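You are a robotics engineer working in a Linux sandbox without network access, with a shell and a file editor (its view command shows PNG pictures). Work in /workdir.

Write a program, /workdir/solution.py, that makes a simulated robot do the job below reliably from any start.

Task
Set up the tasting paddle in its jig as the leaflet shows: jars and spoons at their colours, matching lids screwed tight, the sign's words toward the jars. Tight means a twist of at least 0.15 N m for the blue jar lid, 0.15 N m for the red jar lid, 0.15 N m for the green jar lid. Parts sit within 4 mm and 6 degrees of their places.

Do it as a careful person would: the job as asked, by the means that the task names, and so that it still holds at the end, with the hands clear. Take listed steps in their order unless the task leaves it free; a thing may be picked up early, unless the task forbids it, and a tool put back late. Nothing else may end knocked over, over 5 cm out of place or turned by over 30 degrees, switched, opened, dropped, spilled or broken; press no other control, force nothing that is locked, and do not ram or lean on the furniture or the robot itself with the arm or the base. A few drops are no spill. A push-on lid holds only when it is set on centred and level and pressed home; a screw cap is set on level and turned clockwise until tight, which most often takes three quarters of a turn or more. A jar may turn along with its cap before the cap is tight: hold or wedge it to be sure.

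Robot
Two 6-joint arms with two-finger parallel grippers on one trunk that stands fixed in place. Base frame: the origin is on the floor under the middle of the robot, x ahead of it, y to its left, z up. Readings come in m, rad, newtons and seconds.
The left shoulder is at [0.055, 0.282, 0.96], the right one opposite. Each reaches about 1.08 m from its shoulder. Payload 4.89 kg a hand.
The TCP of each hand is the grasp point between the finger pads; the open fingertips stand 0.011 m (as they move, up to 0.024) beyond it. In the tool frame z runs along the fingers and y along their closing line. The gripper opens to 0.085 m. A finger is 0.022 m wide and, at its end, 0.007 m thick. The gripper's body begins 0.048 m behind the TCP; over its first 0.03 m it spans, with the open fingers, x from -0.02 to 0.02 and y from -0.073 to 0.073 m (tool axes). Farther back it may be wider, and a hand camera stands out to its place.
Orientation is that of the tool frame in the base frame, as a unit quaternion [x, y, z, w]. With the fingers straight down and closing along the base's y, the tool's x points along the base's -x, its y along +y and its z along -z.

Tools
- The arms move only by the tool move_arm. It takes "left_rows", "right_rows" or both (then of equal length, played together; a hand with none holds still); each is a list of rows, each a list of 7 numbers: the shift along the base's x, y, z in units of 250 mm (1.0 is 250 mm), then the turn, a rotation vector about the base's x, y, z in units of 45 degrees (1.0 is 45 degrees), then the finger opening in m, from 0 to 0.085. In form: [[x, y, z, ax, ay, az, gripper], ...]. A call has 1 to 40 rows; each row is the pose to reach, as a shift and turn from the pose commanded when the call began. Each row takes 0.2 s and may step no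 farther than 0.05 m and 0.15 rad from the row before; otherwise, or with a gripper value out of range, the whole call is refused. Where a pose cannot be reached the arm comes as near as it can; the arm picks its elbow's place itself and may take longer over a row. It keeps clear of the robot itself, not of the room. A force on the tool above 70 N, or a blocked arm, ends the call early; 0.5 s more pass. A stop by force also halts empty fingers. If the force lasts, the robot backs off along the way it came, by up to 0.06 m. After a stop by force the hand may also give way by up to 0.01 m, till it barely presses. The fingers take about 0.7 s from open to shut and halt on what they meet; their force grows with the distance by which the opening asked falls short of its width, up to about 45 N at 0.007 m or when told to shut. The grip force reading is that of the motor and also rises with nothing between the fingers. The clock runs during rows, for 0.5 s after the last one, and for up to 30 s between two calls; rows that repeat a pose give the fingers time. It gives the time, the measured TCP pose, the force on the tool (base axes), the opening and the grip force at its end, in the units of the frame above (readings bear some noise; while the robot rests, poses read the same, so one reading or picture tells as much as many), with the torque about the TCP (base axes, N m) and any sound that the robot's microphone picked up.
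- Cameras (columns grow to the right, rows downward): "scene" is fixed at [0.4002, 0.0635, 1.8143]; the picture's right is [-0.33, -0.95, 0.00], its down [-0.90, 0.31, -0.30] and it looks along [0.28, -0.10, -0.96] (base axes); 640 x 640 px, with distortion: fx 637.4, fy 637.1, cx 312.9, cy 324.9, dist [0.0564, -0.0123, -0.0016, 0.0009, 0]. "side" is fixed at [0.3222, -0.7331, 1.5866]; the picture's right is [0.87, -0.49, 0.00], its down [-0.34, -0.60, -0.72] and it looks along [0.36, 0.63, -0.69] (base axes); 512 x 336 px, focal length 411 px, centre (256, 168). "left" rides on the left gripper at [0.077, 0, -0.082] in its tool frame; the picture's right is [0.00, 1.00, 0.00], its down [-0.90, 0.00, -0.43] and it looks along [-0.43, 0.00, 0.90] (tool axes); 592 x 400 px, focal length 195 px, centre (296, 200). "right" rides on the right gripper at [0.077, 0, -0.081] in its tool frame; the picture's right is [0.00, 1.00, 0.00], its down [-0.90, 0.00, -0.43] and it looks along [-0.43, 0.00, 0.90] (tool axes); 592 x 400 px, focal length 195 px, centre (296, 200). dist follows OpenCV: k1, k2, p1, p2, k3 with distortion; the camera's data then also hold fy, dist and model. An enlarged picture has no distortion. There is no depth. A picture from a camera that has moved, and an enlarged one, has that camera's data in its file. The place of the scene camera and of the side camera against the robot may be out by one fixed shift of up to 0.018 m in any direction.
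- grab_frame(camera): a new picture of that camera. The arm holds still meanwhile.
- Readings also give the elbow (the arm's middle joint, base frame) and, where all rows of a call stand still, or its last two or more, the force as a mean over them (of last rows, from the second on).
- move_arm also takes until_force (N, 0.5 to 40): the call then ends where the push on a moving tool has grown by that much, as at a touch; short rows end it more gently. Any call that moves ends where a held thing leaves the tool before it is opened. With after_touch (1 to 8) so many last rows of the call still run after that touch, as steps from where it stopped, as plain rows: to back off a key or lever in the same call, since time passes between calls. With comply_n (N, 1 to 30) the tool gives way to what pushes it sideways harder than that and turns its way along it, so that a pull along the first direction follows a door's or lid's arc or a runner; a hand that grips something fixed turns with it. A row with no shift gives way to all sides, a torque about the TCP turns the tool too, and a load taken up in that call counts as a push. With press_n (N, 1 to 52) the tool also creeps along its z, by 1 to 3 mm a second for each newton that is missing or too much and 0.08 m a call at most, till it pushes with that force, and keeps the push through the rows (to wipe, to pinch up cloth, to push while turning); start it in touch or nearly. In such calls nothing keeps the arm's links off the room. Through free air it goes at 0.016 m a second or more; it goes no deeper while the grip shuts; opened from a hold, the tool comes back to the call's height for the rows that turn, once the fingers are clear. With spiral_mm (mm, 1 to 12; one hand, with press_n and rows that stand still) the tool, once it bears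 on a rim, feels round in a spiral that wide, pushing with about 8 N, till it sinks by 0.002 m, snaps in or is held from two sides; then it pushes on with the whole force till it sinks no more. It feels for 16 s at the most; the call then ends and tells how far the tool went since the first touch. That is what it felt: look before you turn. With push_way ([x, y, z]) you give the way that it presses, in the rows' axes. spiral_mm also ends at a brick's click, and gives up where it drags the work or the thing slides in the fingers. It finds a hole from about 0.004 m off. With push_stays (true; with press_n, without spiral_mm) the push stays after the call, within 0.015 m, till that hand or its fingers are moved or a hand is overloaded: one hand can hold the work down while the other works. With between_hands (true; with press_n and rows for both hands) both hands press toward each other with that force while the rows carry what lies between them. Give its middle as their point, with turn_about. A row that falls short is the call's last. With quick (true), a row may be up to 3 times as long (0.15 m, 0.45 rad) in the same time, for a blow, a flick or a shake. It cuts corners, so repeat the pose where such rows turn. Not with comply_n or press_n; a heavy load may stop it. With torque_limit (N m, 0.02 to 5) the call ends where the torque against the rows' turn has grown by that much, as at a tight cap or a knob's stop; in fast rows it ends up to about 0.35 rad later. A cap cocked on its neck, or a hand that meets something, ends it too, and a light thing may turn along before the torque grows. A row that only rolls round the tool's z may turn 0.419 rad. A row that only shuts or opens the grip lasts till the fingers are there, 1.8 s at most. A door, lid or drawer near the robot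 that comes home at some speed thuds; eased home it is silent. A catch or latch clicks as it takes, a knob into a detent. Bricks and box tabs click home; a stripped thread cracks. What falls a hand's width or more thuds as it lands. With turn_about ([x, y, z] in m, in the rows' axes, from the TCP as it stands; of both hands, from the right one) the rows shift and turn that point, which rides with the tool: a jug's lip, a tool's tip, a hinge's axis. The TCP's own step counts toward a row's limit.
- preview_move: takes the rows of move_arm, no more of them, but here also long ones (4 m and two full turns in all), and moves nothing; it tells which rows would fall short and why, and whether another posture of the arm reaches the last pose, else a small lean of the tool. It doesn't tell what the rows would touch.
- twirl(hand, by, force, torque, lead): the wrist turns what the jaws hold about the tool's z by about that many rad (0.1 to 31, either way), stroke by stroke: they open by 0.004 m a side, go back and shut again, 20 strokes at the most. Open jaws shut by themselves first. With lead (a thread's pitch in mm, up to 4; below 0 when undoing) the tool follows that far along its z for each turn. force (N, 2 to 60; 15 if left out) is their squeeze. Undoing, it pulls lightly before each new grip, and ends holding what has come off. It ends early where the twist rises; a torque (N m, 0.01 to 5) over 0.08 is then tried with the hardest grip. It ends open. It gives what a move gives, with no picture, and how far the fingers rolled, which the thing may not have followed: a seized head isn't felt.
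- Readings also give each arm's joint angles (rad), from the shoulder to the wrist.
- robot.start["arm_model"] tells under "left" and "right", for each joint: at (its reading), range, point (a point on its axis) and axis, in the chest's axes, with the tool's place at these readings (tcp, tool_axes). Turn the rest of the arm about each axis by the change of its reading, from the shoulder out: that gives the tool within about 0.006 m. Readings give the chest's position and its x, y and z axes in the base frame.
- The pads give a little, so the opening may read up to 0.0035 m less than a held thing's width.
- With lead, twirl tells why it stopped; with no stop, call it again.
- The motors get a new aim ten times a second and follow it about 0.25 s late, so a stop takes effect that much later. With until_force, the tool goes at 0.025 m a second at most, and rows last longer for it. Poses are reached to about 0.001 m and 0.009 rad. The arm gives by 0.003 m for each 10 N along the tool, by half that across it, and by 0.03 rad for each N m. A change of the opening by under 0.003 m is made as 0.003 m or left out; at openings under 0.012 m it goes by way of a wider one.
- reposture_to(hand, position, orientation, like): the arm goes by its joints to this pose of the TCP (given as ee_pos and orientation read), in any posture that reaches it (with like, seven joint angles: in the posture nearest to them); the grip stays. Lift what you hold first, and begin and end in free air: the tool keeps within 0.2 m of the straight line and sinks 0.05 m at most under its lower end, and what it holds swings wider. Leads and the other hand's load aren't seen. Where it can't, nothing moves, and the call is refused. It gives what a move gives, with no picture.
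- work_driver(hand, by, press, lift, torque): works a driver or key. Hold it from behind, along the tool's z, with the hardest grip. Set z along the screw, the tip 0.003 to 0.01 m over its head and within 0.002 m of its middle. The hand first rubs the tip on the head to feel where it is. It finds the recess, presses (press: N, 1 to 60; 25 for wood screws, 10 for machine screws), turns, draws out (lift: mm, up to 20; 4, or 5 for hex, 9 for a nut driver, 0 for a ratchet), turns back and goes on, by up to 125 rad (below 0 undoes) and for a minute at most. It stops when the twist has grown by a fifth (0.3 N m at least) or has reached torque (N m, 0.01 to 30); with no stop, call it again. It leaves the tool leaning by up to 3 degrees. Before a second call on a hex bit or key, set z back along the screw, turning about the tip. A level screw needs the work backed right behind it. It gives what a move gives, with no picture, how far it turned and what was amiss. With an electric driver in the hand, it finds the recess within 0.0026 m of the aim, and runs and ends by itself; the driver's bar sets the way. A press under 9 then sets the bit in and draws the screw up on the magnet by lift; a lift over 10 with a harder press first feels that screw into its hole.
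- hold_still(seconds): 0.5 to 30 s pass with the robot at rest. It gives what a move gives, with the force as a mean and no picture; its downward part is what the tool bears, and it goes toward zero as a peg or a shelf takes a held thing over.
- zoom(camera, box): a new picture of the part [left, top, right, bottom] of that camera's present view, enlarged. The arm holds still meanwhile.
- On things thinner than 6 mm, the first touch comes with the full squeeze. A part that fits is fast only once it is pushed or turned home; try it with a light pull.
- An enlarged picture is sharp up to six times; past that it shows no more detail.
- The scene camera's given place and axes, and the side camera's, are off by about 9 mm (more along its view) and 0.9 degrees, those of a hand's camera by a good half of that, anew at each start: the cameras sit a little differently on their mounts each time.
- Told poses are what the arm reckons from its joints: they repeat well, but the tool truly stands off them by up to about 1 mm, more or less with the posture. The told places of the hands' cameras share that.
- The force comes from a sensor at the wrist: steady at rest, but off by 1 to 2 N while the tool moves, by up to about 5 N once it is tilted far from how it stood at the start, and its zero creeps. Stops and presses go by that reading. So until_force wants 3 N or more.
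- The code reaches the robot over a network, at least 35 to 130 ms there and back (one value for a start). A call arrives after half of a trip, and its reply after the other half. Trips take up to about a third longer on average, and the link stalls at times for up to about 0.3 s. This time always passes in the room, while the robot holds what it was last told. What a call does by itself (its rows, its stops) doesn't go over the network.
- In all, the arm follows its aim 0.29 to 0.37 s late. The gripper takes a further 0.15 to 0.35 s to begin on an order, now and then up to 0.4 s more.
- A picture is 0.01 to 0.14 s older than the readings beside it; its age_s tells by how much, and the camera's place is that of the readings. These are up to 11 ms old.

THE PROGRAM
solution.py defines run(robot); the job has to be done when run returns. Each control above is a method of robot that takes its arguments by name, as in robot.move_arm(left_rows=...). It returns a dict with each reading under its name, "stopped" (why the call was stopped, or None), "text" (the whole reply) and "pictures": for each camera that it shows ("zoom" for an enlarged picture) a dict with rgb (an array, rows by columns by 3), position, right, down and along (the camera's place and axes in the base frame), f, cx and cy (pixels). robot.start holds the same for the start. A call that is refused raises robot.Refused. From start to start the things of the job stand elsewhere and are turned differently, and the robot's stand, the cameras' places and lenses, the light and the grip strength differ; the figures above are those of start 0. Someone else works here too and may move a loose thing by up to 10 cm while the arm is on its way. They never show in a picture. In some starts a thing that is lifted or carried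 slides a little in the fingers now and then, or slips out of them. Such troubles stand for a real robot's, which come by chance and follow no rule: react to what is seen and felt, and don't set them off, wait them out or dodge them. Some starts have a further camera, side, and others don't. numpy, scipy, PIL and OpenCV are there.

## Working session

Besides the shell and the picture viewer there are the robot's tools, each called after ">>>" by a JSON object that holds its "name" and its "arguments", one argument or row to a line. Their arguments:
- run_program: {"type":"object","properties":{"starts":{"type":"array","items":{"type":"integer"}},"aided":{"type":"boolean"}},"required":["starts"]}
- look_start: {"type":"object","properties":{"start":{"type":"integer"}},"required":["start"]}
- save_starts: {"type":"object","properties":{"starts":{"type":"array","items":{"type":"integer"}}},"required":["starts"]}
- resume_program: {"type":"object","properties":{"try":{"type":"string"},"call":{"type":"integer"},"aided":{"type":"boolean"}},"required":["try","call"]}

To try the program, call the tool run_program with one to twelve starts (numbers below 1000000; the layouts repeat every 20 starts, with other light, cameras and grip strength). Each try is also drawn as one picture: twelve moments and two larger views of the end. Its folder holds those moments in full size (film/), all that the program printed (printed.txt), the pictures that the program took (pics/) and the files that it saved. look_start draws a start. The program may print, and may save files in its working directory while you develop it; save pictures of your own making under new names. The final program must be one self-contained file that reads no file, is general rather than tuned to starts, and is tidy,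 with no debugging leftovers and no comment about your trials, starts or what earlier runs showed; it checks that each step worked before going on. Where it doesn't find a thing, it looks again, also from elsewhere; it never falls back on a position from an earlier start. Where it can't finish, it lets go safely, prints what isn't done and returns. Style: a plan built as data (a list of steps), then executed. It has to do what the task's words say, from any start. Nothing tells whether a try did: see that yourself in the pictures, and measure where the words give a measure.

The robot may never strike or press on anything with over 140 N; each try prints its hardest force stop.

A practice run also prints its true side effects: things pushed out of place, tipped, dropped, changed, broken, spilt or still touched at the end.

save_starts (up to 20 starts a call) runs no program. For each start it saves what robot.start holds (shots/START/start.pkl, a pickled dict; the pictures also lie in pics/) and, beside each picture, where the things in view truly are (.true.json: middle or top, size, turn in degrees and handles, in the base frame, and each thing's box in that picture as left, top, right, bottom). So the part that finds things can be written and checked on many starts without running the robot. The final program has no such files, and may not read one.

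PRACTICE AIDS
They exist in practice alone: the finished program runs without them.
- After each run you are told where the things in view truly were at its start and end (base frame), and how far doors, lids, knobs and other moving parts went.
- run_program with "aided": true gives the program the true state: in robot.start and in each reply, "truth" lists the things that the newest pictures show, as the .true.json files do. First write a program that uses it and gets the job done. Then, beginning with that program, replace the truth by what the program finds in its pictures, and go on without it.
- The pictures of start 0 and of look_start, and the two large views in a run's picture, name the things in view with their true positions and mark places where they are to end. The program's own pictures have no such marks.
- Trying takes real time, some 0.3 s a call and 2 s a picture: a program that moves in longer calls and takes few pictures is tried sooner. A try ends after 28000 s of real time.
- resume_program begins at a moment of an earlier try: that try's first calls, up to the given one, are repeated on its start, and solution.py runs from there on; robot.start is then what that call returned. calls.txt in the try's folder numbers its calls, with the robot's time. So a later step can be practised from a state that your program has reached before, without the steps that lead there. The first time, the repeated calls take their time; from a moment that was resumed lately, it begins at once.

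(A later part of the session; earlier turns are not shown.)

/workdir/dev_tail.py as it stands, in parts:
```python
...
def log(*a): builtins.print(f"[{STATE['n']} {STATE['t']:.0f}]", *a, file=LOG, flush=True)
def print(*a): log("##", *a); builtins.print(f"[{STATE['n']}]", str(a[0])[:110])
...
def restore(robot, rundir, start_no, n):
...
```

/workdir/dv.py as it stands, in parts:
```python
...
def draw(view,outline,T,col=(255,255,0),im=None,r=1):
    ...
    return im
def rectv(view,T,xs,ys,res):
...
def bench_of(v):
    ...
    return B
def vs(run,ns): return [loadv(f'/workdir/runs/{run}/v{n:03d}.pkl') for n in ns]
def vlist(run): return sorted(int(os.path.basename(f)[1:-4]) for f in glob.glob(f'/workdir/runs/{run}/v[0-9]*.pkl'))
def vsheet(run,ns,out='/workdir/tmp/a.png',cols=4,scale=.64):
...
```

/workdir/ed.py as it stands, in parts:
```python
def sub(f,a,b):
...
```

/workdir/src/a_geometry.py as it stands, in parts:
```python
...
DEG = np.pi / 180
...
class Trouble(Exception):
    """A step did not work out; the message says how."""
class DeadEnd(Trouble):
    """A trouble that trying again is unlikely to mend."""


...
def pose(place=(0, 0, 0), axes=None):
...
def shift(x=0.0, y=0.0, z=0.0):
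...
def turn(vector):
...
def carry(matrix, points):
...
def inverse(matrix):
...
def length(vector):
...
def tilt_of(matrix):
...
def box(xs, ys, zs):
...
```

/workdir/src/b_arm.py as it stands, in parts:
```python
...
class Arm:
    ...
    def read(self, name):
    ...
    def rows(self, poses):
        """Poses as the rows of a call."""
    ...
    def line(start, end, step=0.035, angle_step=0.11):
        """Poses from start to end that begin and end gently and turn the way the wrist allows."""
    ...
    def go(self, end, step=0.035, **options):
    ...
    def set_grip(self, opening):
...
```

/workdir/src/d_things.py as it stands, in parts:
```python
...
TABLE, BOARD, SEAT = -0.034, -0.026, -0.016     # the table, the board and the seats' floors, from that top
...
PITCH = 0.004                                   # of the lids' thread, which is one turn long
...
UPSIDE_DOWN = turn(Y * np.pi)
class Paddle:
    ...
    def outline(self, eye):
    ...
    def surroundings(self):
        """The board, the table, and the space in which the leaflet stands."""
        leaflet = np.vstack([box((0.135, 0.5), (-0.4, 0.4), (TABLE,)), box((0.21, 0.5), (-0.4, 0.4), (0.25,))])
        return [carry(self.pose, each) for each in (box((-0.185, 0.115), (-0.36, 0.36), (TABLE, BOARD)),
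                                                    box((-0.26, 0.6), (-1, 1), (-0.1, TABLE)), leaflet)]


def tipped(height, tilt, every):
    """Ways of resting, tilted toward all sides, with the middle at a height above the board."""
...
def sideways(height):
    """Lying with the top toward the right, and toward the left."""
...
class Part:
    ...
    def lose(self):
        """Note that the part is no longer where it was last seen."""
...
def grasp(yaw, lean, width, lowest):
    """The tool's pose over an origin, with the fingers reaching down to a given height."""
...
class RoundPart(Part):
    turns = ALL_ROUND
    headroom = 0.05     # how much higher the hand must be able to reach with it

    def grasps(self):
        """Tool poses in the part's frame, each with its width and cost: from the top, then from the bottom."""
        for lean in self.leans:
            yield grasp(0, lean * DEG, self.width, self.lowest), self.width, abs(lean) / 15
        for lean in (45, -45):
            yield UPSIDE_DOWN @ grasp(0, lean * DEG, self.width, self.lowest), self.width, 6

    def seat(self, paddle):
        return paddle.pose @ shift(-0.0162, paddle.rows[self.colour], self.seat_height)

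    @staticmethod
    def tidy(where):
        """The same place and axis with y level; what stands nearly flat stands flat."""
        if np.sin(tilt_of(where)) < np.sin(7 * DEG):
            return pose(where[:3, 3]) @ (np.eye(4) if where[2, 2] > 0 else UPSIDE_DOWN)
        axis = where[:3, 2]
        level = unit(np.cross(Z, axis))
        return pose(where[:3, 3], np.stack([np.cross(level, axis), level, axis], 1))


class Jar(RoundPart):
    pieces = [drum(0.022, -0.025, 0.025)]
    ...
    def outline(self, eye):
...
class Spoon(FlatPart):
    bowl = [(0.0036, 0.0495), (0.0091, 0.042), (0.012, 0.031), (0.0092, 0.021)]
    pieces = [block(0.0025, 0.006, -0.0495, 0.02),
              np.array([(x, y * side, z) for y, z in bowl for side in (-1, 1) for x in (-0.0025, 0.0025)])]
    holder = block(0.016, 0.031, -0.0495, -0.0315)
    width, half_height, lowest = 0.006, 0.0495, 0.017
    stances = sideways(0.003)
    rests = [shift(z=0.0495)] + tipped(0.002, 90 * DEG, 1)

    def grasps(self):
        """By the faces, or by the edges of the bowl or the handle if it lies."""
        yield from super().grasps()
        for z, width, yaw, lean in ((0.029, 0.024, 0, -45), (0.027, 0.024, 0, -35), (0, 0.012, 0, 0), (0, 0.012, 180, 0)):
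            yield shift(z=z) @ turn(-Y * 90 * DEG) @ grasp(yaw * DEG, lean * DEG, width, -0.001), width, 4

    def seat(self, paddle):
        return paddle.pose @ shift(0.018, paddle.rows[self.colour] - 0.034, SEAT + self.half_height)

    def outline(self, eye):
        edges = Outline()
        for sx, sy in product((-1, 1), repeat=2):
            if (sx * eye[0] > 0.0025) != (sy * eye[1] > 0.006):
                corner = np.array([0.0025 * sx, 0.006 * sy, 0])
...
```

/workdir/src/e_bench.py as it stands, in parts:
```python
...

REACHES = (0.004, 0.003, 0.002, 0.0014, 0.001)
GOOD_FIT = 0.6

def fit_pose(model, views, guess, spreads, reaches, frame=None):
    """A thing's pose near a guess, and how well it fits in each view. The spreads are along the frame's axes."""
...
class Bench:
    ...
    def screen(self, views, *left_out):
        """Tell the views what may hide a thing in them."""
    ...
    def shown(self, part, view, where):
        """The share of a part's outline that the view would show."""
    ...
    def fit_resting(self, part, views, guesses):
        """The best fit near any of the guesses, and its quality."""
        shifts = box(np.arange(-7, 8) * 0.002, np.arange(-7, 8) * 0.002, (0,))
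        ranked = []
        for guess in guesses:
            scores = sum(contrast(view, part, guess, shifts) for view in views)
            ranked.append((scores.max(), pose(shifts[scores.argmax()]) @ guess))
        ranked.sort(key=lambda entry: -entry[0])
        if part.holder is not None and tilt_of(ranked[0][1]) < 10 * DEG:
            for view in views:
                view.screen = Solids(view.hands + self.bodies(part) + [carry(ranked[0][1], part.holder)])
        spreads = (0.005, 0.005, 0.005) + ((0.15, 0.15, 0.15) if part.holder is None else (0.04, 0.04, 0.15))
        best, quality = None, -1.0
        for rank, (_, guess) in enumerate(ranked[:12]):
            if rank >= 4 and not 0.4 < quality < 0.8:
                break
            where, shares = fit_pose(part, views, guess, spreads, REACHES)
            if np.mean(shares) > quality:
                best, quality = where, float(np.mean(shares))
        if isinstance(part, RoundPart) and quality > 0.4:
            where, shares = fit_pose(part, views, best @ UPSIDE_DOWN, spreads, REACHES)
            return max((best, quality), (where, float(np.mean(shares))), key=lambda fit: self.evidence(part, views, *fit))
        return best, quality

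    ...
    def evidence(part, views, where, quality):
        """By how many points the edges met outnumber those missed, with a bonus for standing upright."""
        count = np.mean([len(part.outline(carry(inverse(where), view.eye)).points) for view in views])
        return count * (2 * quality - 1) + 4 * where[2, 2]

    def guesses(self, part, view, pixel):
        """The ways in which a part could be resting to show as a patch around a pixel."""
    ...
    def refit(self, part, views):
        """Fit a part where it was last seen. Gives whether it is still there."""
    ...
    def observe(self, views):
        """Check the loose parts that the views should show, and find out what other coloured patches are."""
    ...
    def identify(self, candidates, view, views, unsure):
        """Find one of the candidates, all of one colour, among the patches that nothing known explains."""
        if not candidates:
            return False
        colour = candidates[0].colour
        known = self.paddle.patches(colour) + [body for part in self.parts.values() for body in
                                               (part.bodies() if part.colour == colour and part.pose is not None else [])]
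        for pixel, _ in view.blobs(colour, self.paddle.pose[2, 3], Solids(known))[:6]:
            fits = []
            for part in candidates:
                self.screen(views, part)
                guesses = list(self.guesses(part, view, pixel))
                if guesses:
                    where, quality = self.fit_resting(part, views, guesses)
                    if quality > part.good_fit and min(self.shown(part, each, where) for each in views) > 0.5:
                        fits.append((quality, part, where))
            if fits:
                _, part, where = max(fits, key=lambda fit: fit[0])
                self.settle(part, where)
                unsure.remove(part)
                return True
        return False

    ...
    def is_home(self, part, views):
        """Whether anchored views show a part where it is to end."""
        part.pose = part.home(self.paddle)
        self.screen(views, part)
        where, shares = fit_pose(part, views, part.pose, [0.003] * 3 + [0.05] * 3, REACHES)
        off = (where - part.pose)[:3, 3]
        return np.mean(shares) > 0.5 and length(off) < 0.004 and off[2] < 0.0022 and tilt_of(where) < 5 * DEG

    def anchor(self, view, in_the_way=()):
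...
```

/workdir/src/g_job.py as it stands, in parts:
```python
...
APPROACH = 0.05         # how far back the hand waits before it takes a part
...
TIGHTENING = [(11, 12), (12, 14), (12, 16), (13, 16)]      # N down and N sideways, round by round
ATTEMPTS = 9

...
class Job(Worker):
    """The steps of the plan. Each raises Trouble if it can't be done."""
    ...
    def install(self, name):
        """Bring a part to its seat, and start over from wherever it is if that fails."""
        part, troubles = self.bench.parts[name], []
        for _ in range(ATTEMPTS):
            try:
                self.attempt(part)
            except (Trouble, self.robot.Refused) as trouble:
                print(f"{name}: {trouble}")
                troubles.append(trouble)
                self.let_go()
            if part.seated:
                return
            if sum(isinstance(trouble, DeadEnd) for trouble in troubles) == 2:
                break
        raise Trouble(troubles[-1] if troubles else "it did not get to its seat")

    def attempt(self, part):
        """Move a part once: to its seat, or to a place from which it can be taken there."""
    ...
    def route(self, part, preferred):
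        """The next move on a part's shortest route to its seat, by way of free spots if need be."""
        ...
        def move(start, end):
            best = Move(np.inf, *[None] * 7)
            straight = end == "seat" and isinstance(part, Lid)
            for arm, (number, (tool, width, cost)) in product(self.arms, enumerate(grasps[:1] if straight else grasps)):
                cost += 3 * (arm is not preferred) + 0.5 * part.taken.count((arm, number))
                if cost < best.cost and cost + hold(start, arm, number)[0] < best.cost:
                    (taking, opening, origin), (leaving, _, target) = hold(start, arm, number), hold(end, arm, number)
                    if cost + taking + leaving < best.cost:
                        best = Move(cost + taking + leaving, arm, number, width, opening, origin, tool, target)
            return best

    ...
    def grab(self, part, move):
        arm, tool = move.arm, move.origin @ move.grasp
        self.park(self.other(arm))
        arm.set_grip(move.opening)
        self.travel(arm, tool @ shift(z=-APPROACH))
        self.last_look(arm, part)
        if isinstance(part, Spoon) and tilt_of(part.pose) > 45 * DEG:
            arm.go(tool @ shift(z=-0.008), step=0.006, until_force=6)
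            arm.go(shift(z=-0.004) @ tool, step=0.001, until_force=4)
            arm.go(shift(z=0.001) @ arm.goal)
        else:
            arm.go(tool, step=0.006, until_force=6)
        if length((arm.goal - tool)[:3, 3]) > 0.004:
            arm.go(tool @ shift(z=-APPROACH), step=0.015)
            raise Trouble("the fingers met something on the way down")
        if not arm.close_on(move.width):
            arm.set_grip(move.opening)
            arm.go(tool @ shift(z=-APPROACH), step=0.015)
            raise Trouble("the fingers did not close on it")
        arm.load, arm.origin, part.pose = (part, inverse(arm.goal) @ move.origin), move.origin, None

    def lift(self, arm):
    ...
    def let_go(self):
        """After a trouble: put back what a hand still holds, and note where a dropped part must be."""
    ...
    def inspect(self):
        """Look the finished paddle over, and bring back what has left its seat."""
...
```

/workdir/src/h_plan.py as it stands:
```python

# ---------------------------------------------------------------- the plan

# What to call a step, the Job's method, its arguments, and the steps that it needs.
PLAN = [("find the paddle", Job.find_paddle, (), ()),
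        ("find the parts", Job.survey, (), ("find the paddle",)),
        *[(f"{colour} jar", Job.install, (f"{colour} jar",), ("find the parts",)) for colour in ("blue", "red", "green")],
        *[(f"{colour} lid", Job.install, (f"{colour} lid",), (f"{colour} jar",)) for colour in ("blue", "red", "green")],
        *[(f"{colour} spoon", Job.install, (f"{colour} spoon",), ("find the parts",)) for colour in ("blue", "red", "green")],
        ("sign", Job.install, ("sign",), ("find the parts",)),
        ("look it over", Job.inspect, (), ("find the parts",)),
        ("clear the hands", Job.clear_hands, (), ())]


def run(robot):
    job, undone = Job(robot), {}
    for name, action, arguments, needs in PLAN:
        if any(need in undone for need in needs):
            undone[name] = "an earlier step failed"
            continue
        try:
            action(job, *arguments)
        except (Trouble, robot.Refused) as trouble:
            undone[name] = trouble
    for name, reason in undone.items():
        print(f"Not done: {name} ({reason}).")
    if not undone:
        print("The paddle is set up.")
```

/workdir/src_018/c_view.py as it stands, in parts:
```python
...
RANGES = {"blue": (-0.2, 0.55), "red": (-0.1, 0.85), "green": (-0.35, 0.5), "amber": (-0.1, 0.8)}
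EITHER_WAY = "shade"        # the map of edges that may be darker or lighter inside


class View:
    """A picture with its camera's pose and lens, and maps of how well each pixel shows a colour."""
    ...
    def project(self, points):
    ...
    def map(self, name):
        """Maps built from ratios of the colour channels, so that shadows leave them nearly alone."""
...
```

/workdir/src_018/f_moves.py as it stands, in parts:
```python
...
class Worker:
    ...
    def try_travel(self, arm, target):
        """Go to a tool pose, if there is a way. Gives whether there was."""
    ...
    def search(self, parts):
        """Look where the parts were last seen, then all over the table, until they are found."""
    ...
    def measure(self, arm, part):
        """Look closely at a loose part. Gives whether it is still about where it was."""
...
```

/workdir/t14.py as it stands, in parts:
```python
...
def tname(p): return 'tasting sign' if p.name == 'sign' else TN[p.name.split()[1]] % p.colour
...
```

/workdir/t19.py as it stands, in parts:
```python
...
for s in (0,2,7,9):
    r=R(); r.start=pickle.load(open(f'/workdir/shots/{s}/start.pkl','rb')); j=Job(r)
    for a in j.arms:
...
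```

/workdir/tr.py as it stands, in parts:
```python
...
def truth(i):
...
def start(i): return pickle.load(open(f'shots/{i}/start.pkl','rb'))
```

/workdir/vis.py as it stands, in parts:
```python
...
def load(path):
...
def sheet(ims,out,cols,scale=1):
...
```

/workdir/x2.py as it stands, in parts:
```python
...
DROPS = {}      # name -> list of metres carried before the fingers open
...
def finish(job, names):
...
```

View /workdir/tmp/a.png

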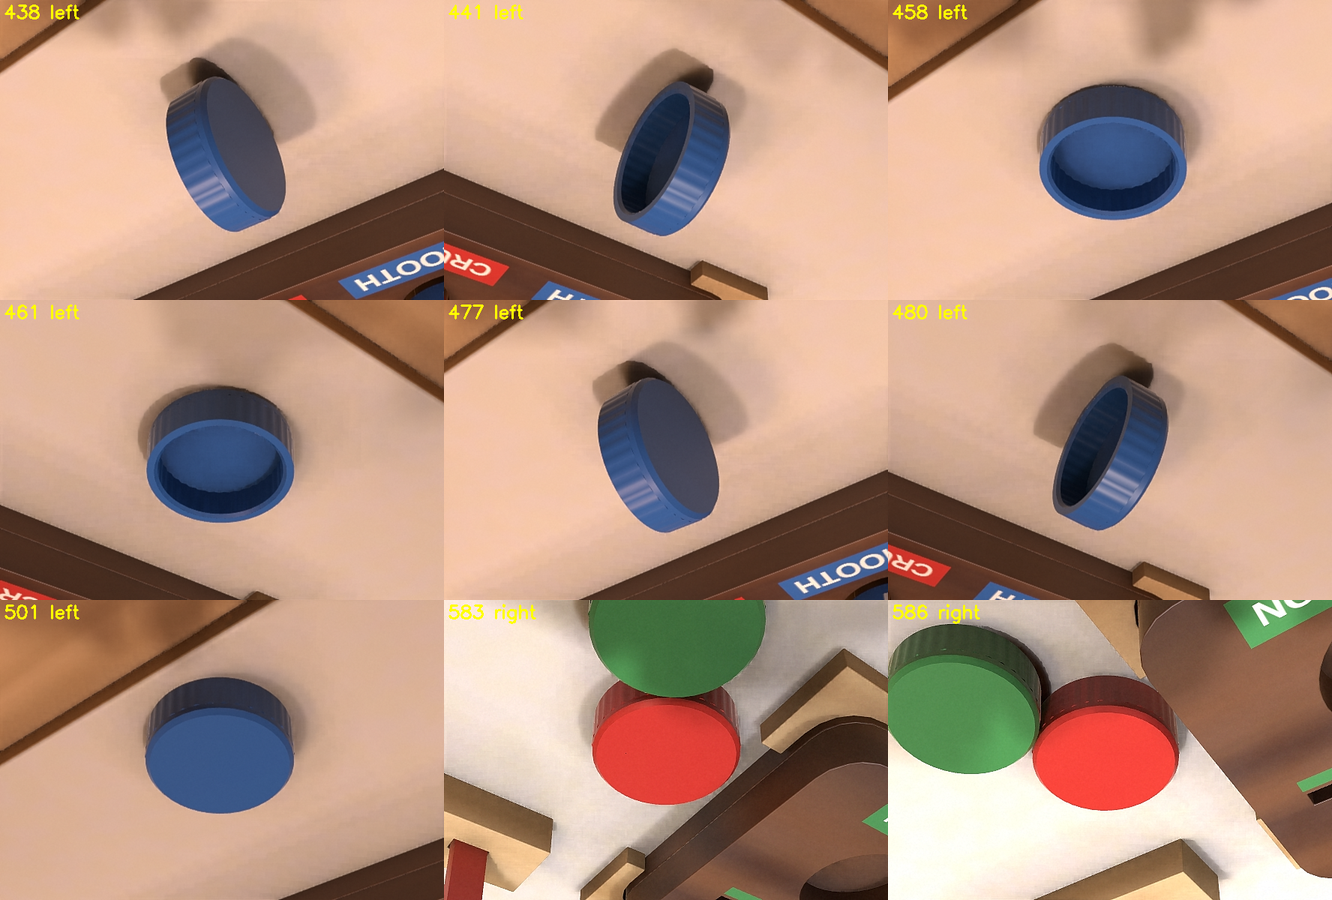

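```bash
cd /workdir
python - <<'EOF'
from ed import sub
sub('src/e_bench.py','''        """By how many points the edges met outnumber those missed, with a bonus for standing upright."""
        count = np.mean([len(part.outline(carry(inverse(where), view.eye)).points) for view in views])
        return count * (2 * quality - 1) + 4 * where[2, 2]
''','''        """By how many points the edges met outnumber those missed, with a bonus for facing as expected."""
        count = np.mean([len(part.outline(carry(inverse(where), view.eye)).points) for view in views])
        return count * (2 * quality - 1) + 4 * where[:3, 2] @ (Z if part.pose is None else part.pose[:3, 2])
''')
sub('src/e_bench.py','''        return np.mean(shares) > 0.5 and length(off) < 0.004 and off[2] < 0.0022 and tilt_of(where) < 5 * DEG
''','''        down = off[2] < (PITCH / 2 if isinstance(part, Lid) else 0.003)
        return np.mean(shares) > 0.5 and down and length(off) < 0.004 and tilt_of(where) < 5 * DEG
''')
sub('src/g_job.py','''0.5 * part.taken.count''','''2 * part.taken.count''')
sub('src/g_job.py','''        part, troubles = self.bench.parts[name], []
        for _ in range(ATTEMPTS):
            try:
                self.attempt(part)
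            except (Trouble, self.robot.Refused) as trouble:
                print(f"{name}: {trouble}")
                troubles.append(trouble)
                self.let_go()
            if part.seated:
                return
            if sum(isinstance(trouble, DeadEnd) for trouble in troubles) == 2:
                break
        raise Trouble(troubles[-1] if troubles else "it did not get to its seat")
''','''        part, reason = self.bench.parts[name], "it did not get to its seat"
        for _ in range(ATTEMPTS):
            if part.seated or isinstance(reason, DeadEnd):
                break
            try:
                self.attempt(part)
            except (Trouble, self.robot.Refused) as trouble:
                print(f"{name}: {trouble}")
                reason = trouble
                self.let_go()
        if not part.seated:
            raise Trouble(reason)
''')
sub('src/g_job.py','ATTEMPTS = 9','ATTEMPTS = 6')
sub('src/a_geometry.py','''"""A trouble that trying again is unlikely to mend."""''','''"""A trouble that trying again at once won't mend."""''')
open('/workdir/src/h_plan.py','w').write('''

# ---------------------------------------------------------------- the plan

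Step = namedtuple("Step", "name action arguments needs")


def stage(*names_and_needs):
    """Steps that install some parts. Each comes twice: one that was hemmed in or hidden may be free by then."""
    return 2 * [Step(name, Job.install, (name,), needs) for name, needs in names_and_needs]


COLOURS = ("blue", "red", "green")
PLAN = [Step("find the paddle", Job.find_paddle, (), None),
        Step("find the parts", Job.survey, (), "find the paddle"),
        *stage(*((f"{colour} jar", "find the paddle") for colour in COLOURS)),
        *stage(*((f"{colour} lid", f"{colour} jar") for colour in COLOURS)),
        *stage(*((f"{colour} spoon", "find the paddle") for colour in COLOURS)),
        *stage(("sign", "find the paddle")),
        Step("look it over", Job.inspect, (), "find the paddle"),
        Step("clear the hands", Job.clear_hands, (), None)]


def run(robot):
    job, undone = Job(robot), {}
    for step in PLAN:
        try:
            if step.needs in undone:
                raise Trouble(f"it needs the step '{step.needs}'")
            step.action(job, *step.arguments)
            undone.pop(step.name, None)
        except (Trouble, robot.Refused) as trouble:
            undone[step.name] = trouble
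    for name, reason in undone.items():
        print(f"Not done: {name} ({reason}).")
    if not undone:
        print("The paddle is set up.")
''')

# fallen spoons
sub('src/d_things.py','''    stances = sideways(0.003)
    rests = [shift(z=0.0495)] + tipped(0.002, 90 * DEG, 1)

    def grasps(self):
        """By the faces, or by the edges of the bowl or the handle if it lies."""
        yield from super().grasps()
        for z, width, yaw, lean in ((0.029, 0.024, 0, -45), (0.027, 0.024, 0, -35), (0, 0.012, 0, 0), (0, 0.012, 180, 0)):
            yield shift(z=z) @ turn(-Y * 90 * DEG) @ grasp(yaw * DEG, lean * DEG, width, -0.001), width, 4
''','''    on_edge = turn(Z * 90 * DEG)
    stances = sideways(0.003) + [stance @ turn(Z * 90 * DEG) for stance in sideways(0.012)]
    rests = [shift(z=0.0495)] + [rest @ turn(Z * roll * DEG) for rest in tipped(0.006, 90 * DEG, 1) for roll in (0, 90)]

    def grasps(self):
        """From the top if it stands; if it lies flat or on edge, by the bowl at a slant or by the handle."""
        yield from super().grasps()
        for roll, bowl, handle in ((0, 0.024, 0.012), (-90, 0.006, 0.005)):
            lying = turn(Z * roll * DEG) @ turn(-Y * 90 * DEG)
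            for z, width, yaw, lean in ((0.029, bowl, 0, -45), (0.027, bowl, 0, -35), (0, handle, 0, 0), (0, handle, 180, 0)):
                yield shift(z=z) @ lying @ grasp(yaw * DEG, lean * DEG, width, -0.001), width, 4

    @staticmethod
    def tidy(where):
        """Of the two alike poses of a fallen spoon, the one with its -x or its y up."""
        return where @ turn(Z * np.pi) if tilt_of(where) > 10 * DEG and where[2, 0] > where[2, 1] else where
''')
sub('src/d_things.py','''    on_edge = turn(Z * 90 * DEG)
''','')
sub('src/e_bench.py','''        spreads = (0.005, 0.005, 0.005) + ((0.15, 0.15, 0.15) if part.holder is None else (0.04, 0.04, 0.15))
        best, quality = None, -1.0
        for rank, (_, guess) in enumerate(ranked[:12]):
            if rank >= 4 and not 0.4 < quality < 0.8:
                break
            where, shares = fit_pose(part, views, guess, spreads, REACHES)
''','''        best, quality = None, -1.0
        for rank, (_, guess) in enumerate(ranked[:12]):
            if rank >= 4 and not 0.4 < quality < 0.8:
                break
            where, shares = fit_pose(part, views, guess, *part.leeway(guess))
''')
sub('src/e_bench.py','''best @ UPSIDE_DOWN, spreads, REACHES)''','''best @ UPSIDE_DOWN, *part.leeway(best))''')
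sub('src/e_bench.py','''REACHES = (0.004, 0.003, 0.002, 0.0014, 0.001)
''','')
sub('src/c_view.py','''EITHER_WAY = "shade"        # the map of edges that may be darker or lighter inside
''','''EITHER_WAY = "shade"        # the map of edges that may be darker or lighter inside
REACHES = (0.004, 0.003, 0.002, 0.0014, 0.001)      # how far a fit looks for edges, round by round
''')
sub('src/d_things.py','''        return paddle.pose @ shift(-0.0162, paddle.rows[self.colour], self.seat_height)
''','''        return paddle.pose @ shift(-0.0162, paddle.rows[self.colour], self.seat_height)

    @staticmethod
    def leeway(guess):
        """The spreads and the reaches for a fit that begins at a guess."""
        return [0.005] * 3 + [0.15] * 3, REACHES
''')
sub('src/d_things.py','''    @staticmethod
    def tidy(where):
        return where
''','''    @staticmethod
    def leeway(guess):
        """Little for one that stands in a slot, much for one that has fallen."""
        if tilt_of(guess) < 10 * DEG:
            return [0.005] * 3 + [0.04, 0.04, 0.15], REACHES
        return [0.02] * 3 + [0.4] * 3, (0.014, 0.011, 0.008, 0.006) + REACHES

    @staticmethod
    def tidy(where):
        return where
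''')
EOF
cat > t33.py <<'EOF'
from t14 import *
import time
run,name=sys.argv[1],sys.argv[2]; ims=[]
for n in map(int,sys.argv[3:]):
    V=vs(run,(n,n+3)); B=bench_of(V[1]); part=B.parts[name]; t=V[1].truth[tname(part)]; part.pose=None
    t0=time.time(); un=[part]
    ok=any(B.identify([part],v,V,un) for v in V)
    print(n,ok,ok and (((part.pose[:3,3]-t['centre'])*1e3).round(1),round(tilt_of(part.pose)/DEG),t['tilt'],part.pose[2,:2].round(2)),round(time.time()-t0,1))
    if ok:
        print('    refit',B.refit(part,V),((part.pose[:3,3]-t['centre'])*1e3).round(1),round(tilt_of(part.pose)/DEG),part.pose[2,:2].round(2),round(B.fit_resting(part,V,[part.pose])[1],2))
        for v in V:
            im=draw(v,part.outline(carry(inverse(part.pose),v.eye)),part.pose); ims.append(im)
if ims: sheet(ims,'tmp/a.png',4,.6)
EOF
python t33.py 019_start28 "red spoon" 444 450 456 484 524 564 582 698 704
```

```text
444 True (array([0.9, 1.4, 0.5]), 82, 81, array([-0.05,  0.99])) 3.8
    refit True [0.9 1.4 0.5] 82 [-0.05  0.99] 0.86
450 True (array([ 1.3,  0.4, -0.7]), 80, 81, array([0.06, 0.98])) 4.0
    refit True [ 1.3  0.4 -0.7] 80 [0.06 0.98] 0.88
456 True (array([ 1.2,  0.2, -0.6]), 81, 81, array([0.06, 0.99])) 3.7
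    refit True [ 1.2  0.2 -0.6] 81 [0.06 0.99] 0.89
484 True (array([1. , 1.4, 0.8]), 82, 81, array([-0.05,  0.99])) 3.8
    refit True [1.  1.4 0.8] 82 [-0.05  0.99] 0.8
524 True (array([0.9, 1.5, 0.6]), 82, 81, array([-0.05,  0.99])) 3.7
    refit True [0.9 1.5 0.6] 82 [-0.05  0.99] 0.84
564 True (array([14.3,  4.8, -9.1]), 103, 81, array([0.31, 0.93])) 1.6
    refit False [14.3  4.8 -9.1] 103 [0.31 0.93] 0.58
582 True (array([ 1.5,  0.4, -0.4]), 79, 81, array([0.05, 0.98])) 2.2
    refit True [ 1.5  0.4 -0.5] 79 [0.06 0.98] 0.89
698 True (array([ 4.4,  1.5, -1.9]), 82, 81, array([-0.11,  0.98])) 1.6
    refit True [ 1.7  0.5 -0.2] 79 [0.07 0.98] 0.92
704 True (array([ 7.9,  0.2, -8.5]), 90, 81, array([-0.05,  1.  ])) 1.0
    refit True [ 1.5 -0.1 -1.4] 80 [0.03 0.98] 0.86
```

```bash
cd /workdir && python - <<'EOF'
from ed import sub
sub('src/d_things.py','''grasp(yaw * DEG, lean * DEG, width, -0.001), width, 4''','''grasp(yaw * DEG, lean * DEG, width, 0.001), width, 4''')
sub('src/g_job.py','''        if isinstance(part, Spoon) and tilt_of(part.pose) > 45 * DEG:
            arm.go(tool @ shift(z=-0.008), step=0.006, until_force=6)
            arm.go(shift(z=-0.004) @ tool, step=0.001, until_force=4)
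            arm.go(shift(z=0.001) @ arm.goal)
        else:
            arm.go(tool, step=0.006, until_force=6)
        if length((arm.goal - tool)[:3, 3]) > 0.004:
            arm.go(tool @ shift(z=-APPROACH), step=0.015)
            raise Trouble("the fingers met something on the way down")
''','''        arm.go(tool, step=0.006, until_force=6)
        if length((arm.goal - tool)[:3, 3]) > 0.004:
            arm.go(tool @ shift(z=-APPROACH), step=0.015)
            raise Trouble("the fingers met something on the way down")
        if isinstance(part, Spoon) and tilt_of(part.pose) > 45 * DEG:       # reach down to what it lies on
            arm.go(shift(z=-0.006) @ arm.goal, step=0.001, until_force=4)
            arm.go(shift(z=0.001) @ arm.goal)
''')
EOF
cat > t34.py <<'EOF'
# replay the survey
from t14 import *
import re,time
for run in sys.argv[1:]:
    run=os.path.basename(run.rstrip('/')); L=open(f'runs/{run}/log.txt').read()
    n0=int(re.findall(r'\[(\d+) \d+\] calib right',L)[0]); n1=int(re.search(r'\[(\d+) \d+\] route',L)[1])
    ns=[n for n in vlist(run) if n0<n<n1-4]; B=None; t0=time.time(); out=[]
    for a,b in zip(ns[::2],ns[1::2]):
        V=vs(run,(a,b))
        if B is None: B=bench_of(V[0])
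        B.observe(V)
        for p in B.parts.values():
            t=V[1].truth.get(tname(p))
            if p.pose is not None and (t is None or length(p.pose[:3,3]-t['centre'])>.007 or abs(tilt_of(p.pose)/DEG-t['tilt'])>12): out.append((a,p.name,p.pose[:3,3].round(3).tolist(),round(tilt_of(p.pose)/DEG),t and t['centre'],t and t['tilt']))
    print(run,len(ns)//2,'missing',[p.name for p in B.parts.values() if p.pose is None],round(time.time()-t0),out)
EOF
(python t34.py runs/018_* > tmp/o1.txt & python t34.py runs/017_* > tmp/o2.txt; wait; cat tmp/o1.txt tmp/o2.txt)
cat chaos.py > x2.py && cat >> x2.py <<'EOF'
def run(robot):
    job = restore(robot, "018_start28", 28, 340)
    job.bench.parts["green lid"].seated = True
    DROPS.update({"blue spoon": [0.09], "red spoon": [0.12], "green spoon": [0.14]})
    finish(job, ["blue spoon", "red spoon", "green spoon"])
EOF
./build.sh x2.py
```

```text
018_start20 4 missing [] 61 []
018_start22 4 missing [] 43 []
018_start23 3 missing ['blue lid'] 41 []
018_start24 3 missing ['blue lid'] 40 []
018_start25 2 missing [] 32 []
018_start27 4 missing [] 52 []
018_start28 3 missing [] 37 []
018_start33 2 missing ['blue jar', 'green jar'] 34 []
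018_start36 4 missing [] 40 []
018_start37 3 missing [] 33 []
018_start38 4 missing [] 47 []
018_start39 4 missing [] 34 []
017_start1 3 missing [] 38 []
017_start10 2 missing [] 32 []
017_start11 4 missing [] 49 []
017_start12 3 missing ['blue lid'] 30 []
017_start14 4 missing [] 53 []
017_start15 4 missing [] 45 []
017_start16 3 missing ['blue lid'] 38 []
017_start17 3 missing [] 33 []
017_start18 4 missing [] 45 []
017_start3 3 missing ['blue lid'] 38 []
017_start6 4 missing ['green lid'] 53 []
017_start7 4 missing [] 47 []
1742 solution.py
```

>>> {"name": "resume_program", "arguments": {
  "try": "018_start28",
  "call": 340,
  "aided": true
}}

```text
start 28: the program ran to its end; ended at 967 s after 160 calls; force stops 0; side effects: none; picture: runs/021_start28/film.png
truly, at the start (base frame, m): blue sample jar middle [0.556, 0.286, 0.773], turned 179.0 degrees; blue tasting spoon middle [0.713, -0.245, 0.798], turned -90.0 degrees; red sample jar middle [0.569, 0.403, 0.773], turned 32.0 degrees; red tasting spoon middle [0.713, -0.125, 0.798], turned -90.0 degrees; green sample jar middle [0.464, 0.267, 0.77], turned 177.0 degrees; green tasting spoon middle [0.713, -0.185, 0.798], turned -90.0 degrees; tasting sign middle [0.733, 0.335, 0.8], turned -90.0 degrees; blue jar lid middle [0.504, -0.126, 0.755], turned -85.0 degrees; red jar lid middle [0.636, -0.316, 0.747], turned -65.0 degrees; green jar lid middle [0.62, -0.135, 0.755], turned -90.0 degrees; walnut paddle middle [0.66, 0.075, 0.761], turned -90.0 degrees; tasting board middle [0.625, 0.075, 0.752], turned -90.0 degrees
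truly, at the end (base frame, m): blue sample jar middle [0.643, 0.155, 0.783], turned 174.0 degrees; blue tasting spoon middle [0.77, -0.242, 0.755], turned -89.0 degrees; red sample jar middle [0.643, 0.077, 0.783], turned -28.0 degrees; red tasting spoon middle [0.679, 0.043, 0.807], turned 90.0 degrees; green sample jar middle [0.643, -0.001, 0.783], turned 129.0 degrees; green tasting spoon middle [0.677, -0.035, 0.807], turned -90.0 degrees; tasting sign middle [0.732, 0.336, 0.8], turned -90.0 degrees; blue jar lid middle [0.643, 0.155, 0.805], turned -144.0 degrees; red jar lid middle [0.643, 0.077, 0.805], turned -49.0 degrees; green jar lid middle [0.643, -0.001, 0.805], turned -143.0 degrees; orange t-shirt middle [0.615, -0.628, 0.768], its own corners (two of the hem, then the upper outer ends) [[0.617, -0.584, 0.742], [0.605, -0.654, 0.741], [0.681, -0.605, 0.751], [0.645, -0.554, 0.741]], the middle of its top edge [0.649, -0.572, 0.754], 19% lying open
[360] blue spoon: the right arm was stopped on its way: the held thing left the tool (chaos)
[375] blue spoon: there is no way to take it
[375] NOT DONE
[393] red spoon: the right arm was stopped on its way: the held thing left the tool (chaos)
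[458] green spoon: the right arm was stopped on its way: the held thing left the tool (chaos)
```

```bash
cd /workdir && grep -v -E "anchor|stroke|follow|witness|calib|at sign" runs/021_start28/log.txt | cut -c1-150 | head -60; grep -n "at blue lid" runs/018_start23/log.txt runs/018_start24/log.txt runs/017_start12/log.txt runs/017_start3/log.txt | head -8;  python - <<'EOF'
from dv import *
vsheet('021_start28',[372,375,405,408]+[n for n in vlist('021_start28') if 408<n<440][:4],cols=4,scale=.6)
print(vlist('018_start23')[10:26])
EOF
```

```text
[348 679]   at blue spoon [ 0.713 -0.244  0.798] err [ 0.1 -0.5  0.9] tilt 2.2/3
[348 679] route blue spoon right no 1 lean 0 pick yaw -89 place yaw -90 open 0.024 direct
[352 686]   last look [1.]
[357 695] CHAOS drop blue spoon [ 0.7119 -0.2444  0.896 ]
[360 700] ## blue spoon: the right arm was stopped on its way: the held thing left the tool (chaos)
[369 716]   at red spoon [ 0.713 -0.124  0.798] err [-0.2 -0.2  1.4] tilt 2.4/3
[369 716]   at green spoon [ 0.713 -0.184  0.798] err [-0.   0.3  1.2] tilt 2.6/3
[369 716]   at blue spoon [ 0.772 -0.242  0.756] err [ 1.9 -0.3  0.7] tilt 105.9/106
[375 726]   at blue spoon [ 0.772 -0.243  0.754] err [ 1.8 -0.5 -1.2] tilt 105.9/106
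[375 726] ## blue spoon: there is no way to take it
[375 726] ## NOT DONE blue spoon there is no way to take it
[381 736]   at red spoon [ 0.713 -0.125  0.798] err [-0.  -0.7  1.1] tilt 2.5/3
[381 736] route red spoon right no 0 lean 0 pick yaw 90 place yaw 90 open 0.024 direct
[385 745]   last look [1.]
[390 754] CHAOS drop red spoon [ 0.706  -0.0971  0.9031]
[393 759] ## red spoon: the right arm was stopped on its way: the held thing left the tool (chaos)
[402 773]   at green spoon [ 0.713 -0.185  0.798] err [-0.2 -0.6  1.1] tilt 1.3/3
[402 773]   at red spoon [ 0.705 -0.039  0.782] err [1.1 1.8 0.2] tilt 83.4/83
[408 784]   at red spoon [ 0.705 -0.04   0.781] err [ 1.2  0.8 -0.6] tilt 82.6/83
[408 784] route red spoon left no 27 lean 55 pick yaw 92 place yaw -90 open 0.024 direct
[414 798]   last look [1.]
[426 829]   held red spoon shift [-0.4  0.9  0.5] rot [-0.3 -0.   0.1] [0.679 0.04  0.838] err [ 0.6 -1.6  1.1] tilt 0.3/0 [1.   0.94]
[430 840]   ! move_arm {'until_force': 5} stopped in row 19 (left hand): the force on the tool changed by as much as   
[430 840]   lowered True [0.2 0.1 0.6] [4.8 0.2 0. ]
[438 852] confirm red spoon [1.8 0.5 0.9] 2.7 [0.94 0.94] [0.68  0.041 0.809] err [ 0.5 -1.6  2. ] tilt 2.7/3
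[446 866]   at green spoon [ 0.713 -0.184  0.798] err [ 0.1 -0.4  0.6] tilt 2.4/3
[446 866] route green spoon right no 1 lean 0 pick yaw -90 place yaw -90 open 0.024 direct
[450 873]   last look [0.91]
[455 882] CHAOS drop green spoon [ 0.6928 -0.1017  0.8581]
[458 887] ## green spoon: the right arm was stopped on its way: the held thing left the tool (chaos)
[467 903]   at blue spoon [ 0.771 -0.243  0.757] err [ 0.7 -0.7  1.6] tilt 106.5/106
[467 903]   at green spoon [ 0.694 -0.101  0.799] err [-0.1 -0.5  2. ] tilt 0.6/0
[473 913]   at green spoon [ 0.694 -0.101  0.798] err [ 0.4 -0.2  0.8] tilt 0.4/0
[473 913] route green spoon right no 0 lean 0 pick yaw 90 place yaw 90 open 0.024 direct
[477 922]   last look [0.98]
[486 938]   held green spoon shift [ 1.9 -1.  -1.4] rot [-0.2 -0.4  0.1] [ 0.679 -0.039  0.839] err [ 1.1 -1.9  1.4] tilt 0.4/0 [0.92 0.68]
[490 949]   ! move_arm {'until_force': 5} stopped in row 19 (right hand): the force on the tool changed by as much as  
[490 949]   lowered True [0.4 0.7 0.6] [-0.1 -0.9  1.2]
[498 962] confirm green spoon [0.4 0.2 0.9] 0.2 [1.   0.94] [ 0.678 -0.037  0.809] err [ 1.4 -1.8  2. ] tilt 0.2/0
[500 967] real 440 cpu 19
runs/018_start23/log.txt:6:[59 105]   at blue lid [ 0.688 -0.051  0.756] err [-0.3  0.7  0.8] tilt 0.6/0
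runs/018_start23/log.txt:58:[171 316]   at blue lid [ 0.688 -0.052  0.754] err [ 0.4  0.4 -0.6] tilt 1.2/0
runs/018_start24/log.txt:6:[65 108]   at blue lid [ 0.562 -0.093  0.756] err [-0.7  1.2  1.4] tilt 3.8/0
runs/018_start24/log.txt:58:[178 327]   at blue lid [ 0.563 -0.093  0.754] err [-0.3  0.8 -0.7] tilt 1.8/0
runs/017_start12/log.txt:6:[62 103]   at blue lid [ 0.619 -0.038  0.756] err [-0.4  1.2  0.7] tilt 0.6/0
runs/017_start12/log.txt:57:[174 327]   at blue lid [ 0.619 -0.038  0.755] err [-0.1  1.  -0. ] tilt 1.2/0
runs/017_start3/log.txt:6:[65 110]   at blue lid [ 0.689 -0.052  0.757] err [1.  0.4 1.7] tilt 1.6/0
runs/017_start3/log.txt:70:[214 389]   at blue lid [ 0.688 -0.052  0.755] err [0.4 0.4 0.5] tilt 1.4/0
[40, 43, 48, 51, 56, 59, 64, 67, 70, 73, 77, 85, 86, 96, 99, 102]
```

View /workdir/tmp/a.png

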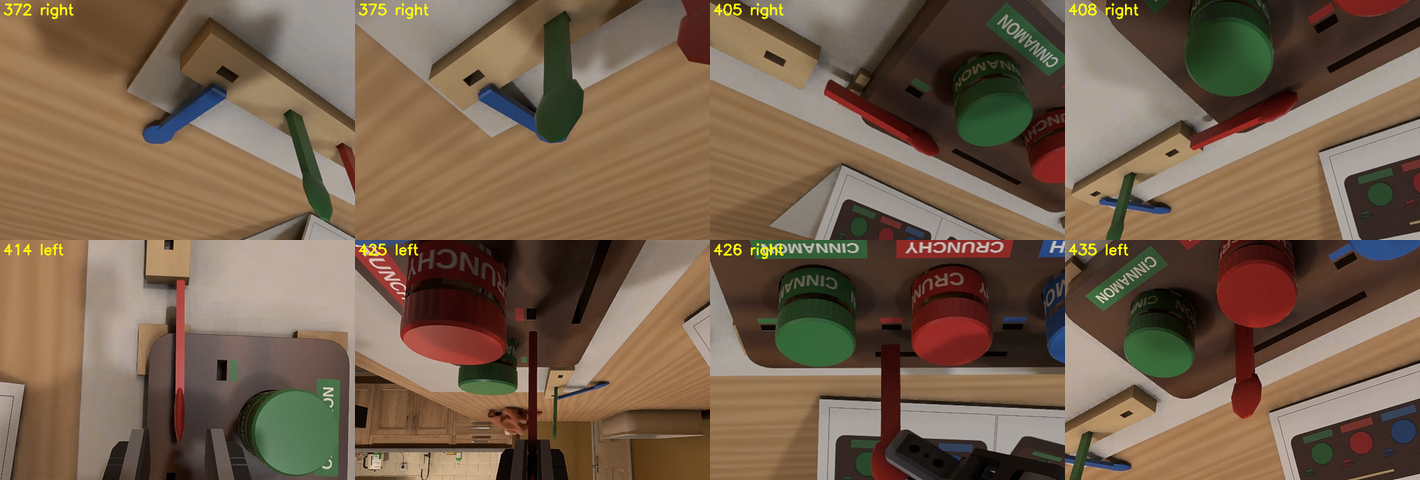

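```bash
cd /workdir && cat > t35.py <<'EOF'
from dv import *
import json
ims=[]
for s in range(20):
    st=pickle.load(open(f'shots/{s}/start.pkl','rb')); v=View(st['pictures']['scene'])
    tr=[json.load(open(f)) for f in glob.glob(f'shots/{s}/pics/*.true.json')]
    c=[t['centre'] for T in tr for t in (T if isinstance(T,list) else T['things']) if t['name']=='tasting sign'][0]
    P=pose([c[0]-.073,c[1]-.26,.74]); im,ok=rectv(v,P,(0,.36),(-.55,.55),.004); im[~ok]=0
    for y in (-.4,-.25,.25,.4): cv2.line(im,(int((.55-y)/.004),0),(int((.55-y)/.004),56),(255,0,0),1)
    cv2.line(im,(0,56),(275,56),(255,0,0),1); cv2.putText(im,str(s),(2,85),0,.5,(255,255,0)); ims.append(im)
sheet(ims,'tmp/a.png',4,1.25)
EOF
python t35.py; cat > t36.py <<'EOF'
from t14 import *
for run,n,name in (('018_start23',56,'blue lid'),('018_start24',62,'blue lid'),('017_start12',59,'blue lid')):
    V=vs(run,(n,n+3)); B=bench_of(V[0]); part=B.parts[name]; B.screen(V,part); t=V[1].truth[tname(part)]
    print(run,[round(B.shown(part,v,pose(t['centre'])),2) for v in V])
    for v in V:
        g=list(B.guesses(part,v,v.project(np.array(t['centre'])))); w,q=B.fit_resting(part,V,g); print('  ',q,(w[:3,3]-t['centre'])*1e3,tilt_of(w)/DEG)
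    print('  ',fit_pose(part,V,pose(t['centre']),*part.leeway(None))[1])
EOF
python t36.py
```

```text
018_start23 [np.float64(1.0), np.float64(0.49)]
   0.8875043875043875 [-0.2865  0.7688  0.459 ] 1.2510207883367008
   0.8875043875043875 [-0.2733  0.7657  0.4582] 1.466585104889934
   [np.float64(0.8701298701298701), np.float64(0.8918918918918919)]
018_start24 [np.float64(1.0), np.float64(0.43)]
   0.8342245989304813 [-0.736   1.1057  1.1176] 6.473317192713532
   0.8277310924369747 [-0.7512  1.1064  1.1464] 6.4479741196381015
   [np.float64(0.5194805194805194), np.float64(1.0)]
017_start12 [np.float64(1.0), np.float64(0.45)]
   0.9056531703590527 [-0.4334  1.1964  0.3888] 0.6932118282797993
   0.8999999999999999 [-0.414   1.1915  0.3998] 0.39351836309882243
   [np.float64(0.8571428571428571), np.float64(0.9428571428571428)]
```

View /workdir/tmp/a.png

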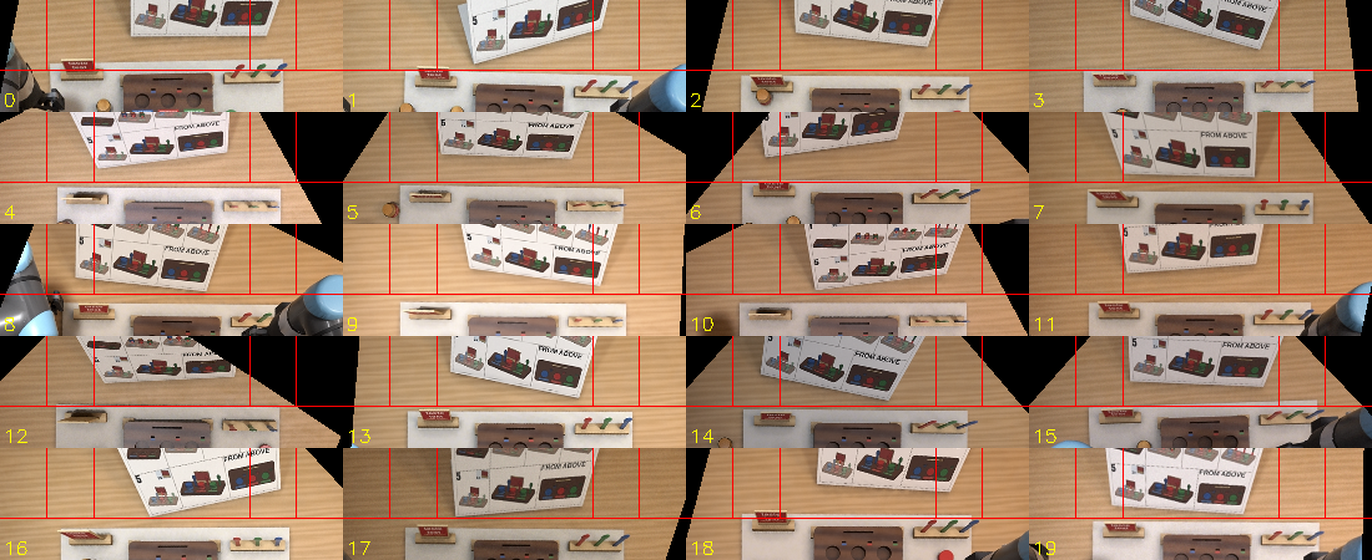

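```bash
cd /workdir && python - <<'EOF'
from ed import sub
sub('src/d_things.py','''            for z, width, yaw, lean in ((0.029, bowl, 0, -45), (0.027, bowl, 0, -35), (0, handle, 0, 0), (0, handle, 180, 0)):
                yield shift(z=z) @ lying @ grasp(yaw * DEG, lean * DEG, width, 0.001), width, 4
''','''            for lean in (-45, -35):
                yield shift(z=0.028) @ lying @ grasp(0, lean * DEG, bowl, 0.001), bowl, 4
            for lean, yaw in product((0, 25, -25), (0, 180)):
                yield shift(z=-0.012) @ lying @ grasp(yaw * DEG, lean * DEG, handle, 0.001), handle, 4 + abs(lean) / 15
''')
sub('src/d_things.py','''box((0.135, 0.5), (-0.4, 0.4), (TABLE,)), box((0.21, 0.5), (-0.4, 0.4), (0.25,))''','''box((0.135, 0.5), (-0.35, 0.35), (TABLE,)), box((0.21, 0.5), (-0.35, 0.35), (0.25,))''')
sub('src/e_bench.py','''for each in views) > 0.5:''','''for each in views) > 0.4:''')
EOF
cat chaos.py > x2.py && cat >> x2.py <<'EOF'
def lay(job, name, x, y, yaw, lean):
    part = job.bench.parts[name]; arm = job.arms[1]
    job.measure(arm, part); move, _ = job.route(part, arm); job.grab(part, move); job.lift(arm)
    part.taken = []
    where = job.bench.paddle.pose @ shift(x, y, BOARD + .055) @ turn(Z * yaw * DEG) @ turn(Y * lean * DEG)
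    ok = job.try_travel(arm, where @ inverse(arm.load[1])) or job.try_travel(arm, where @ turn(Z * np.pi) @ inverse(arm.load[1]))
    log("LAY", name, ok); arm.set_grip(.05); arm.go(shift(z=.1) @ arm.goal); arm.load = None; part.pose = where; part.lose()
def run(robot):
    job = restore(robot, "018_start28", 28, 340)
    job.bench.parts["green lid"].seated = True
    lay(job, "red spoon", -.05, -.22, 100, -25); lay(job, "green spoon", -.13, -.12, -150, 25)
    DROPS.update({"blue spoon": [0.09]})
    finish(job, ["blue spoon", "red spoon", "green spoon"])
EOF
./build.sh x2.py
```

```text
1752 solution.py
```

>>> {"name": "resume_program", "arguments": {
  "try": "018_start28",
  "call": 340,
  "aided": true
}}

```text
start 28: the program ran to its end; ended at 1262 s after 284 calls; force stops 0; side effects: none; picture: runs/022_start28/film.png
truly, at the start (base frame, m): blue sample jar middle [0.556, 0.286, 0.773], turned 179.0 degrees; blue tasting spoon middle [0.713, -0.245, 0.798], turned -90.0 degrees; red sample jar middle [0.569, 0.403, 0.773], turned 32.0 degrees; red tasting spoon middle [0.713, -0.125, 0.798], turned -90.0 degrees; green sample jar middle [0.464, 0.267, 0.77], turned 177.0 degrees; green tasting spoon middle [0.713, -0.185, 0.798], turned -90.0 degrees; tasting sign middle [0.733, 0.335, 0.8], turned -90.0 degrees; blue jar lid middle [0.504, -0.126, 0.755], turned -85.0 degrees; red jar lid middle [0.636, -0.316, 0.747], turned -65.0 degrees; green jar lid middle [0.62, -0.135, 0.755], turned -90.0 degrees; walnut paddle middle [0.66, 0.075, 0.761], turned -90.0 degrees; tasting board middle [0.625, 0.075, 0.752], turned -90.0 degrees
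truly, at the end (base frame, m): blue sample jar middle [0.643, 0.155, 0.783], turned 174.0 degrees; blue tasting spoon middle [0.527, 0.127, 0.751], turned -172.0 degrees; red sample jar middle [0.643, 0.077, 0.783], turned -28.0 degrees; red tasting spoon middle [0.68, 0.042, 0.807], turned 90.0 degrees; green sample jar middle [0.643, -0.001, 0.783], turned 129.0 degrees; green tasting spoon middle [0.493, -0.067, 0.75], turned 120.0 degrees; tasting sign middle [0.732, 0.336, 0.8], turned -90.0 degrees; blue jar lid middle [0.643, 0.155, 0.805], turned -144.0 degrees; red jar lid middle [0.643, 0.077, 0.805], turned -49.0 degrees; green jar lid middle [0.643, -0.001, 0.805], turned -143.0 degrees; orange t-shirt middle [0.615, -0.628, 0.768], its own corners (two of the hem, then the upper outer ends) [[0.617, -0.584, 0.742], [0.605, -0.654, 0.741], [0.681, -0.605, 0.751], [0.645, -0.554, 0.741]], the middle of its top edge [0.649, -0.572, 0.754], 19% lying open
[397] blue spoon: the right arm was stopped on its way: the held thing left the tool (chaos)
[445] blue spoon: the fingers did not close on it
[460] blue spoon: the fingers did not close on it
[497] blue spoon: the fingers did not close on it
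[497] NOT DONE
[515] red spoon: the fingers did not close on it
[530] red spoon: the fingers did not close on it
[546] red spoon: the fingers did not close on it
[561] red spoon: the fingers did not close on it
[576] red spoon: the fingers did not close on it
[601] red spoon: it slipped out of the fingers
[604] NOT DONE
[622] green spoon: there is no way to take it
[622] NOT DONE
```

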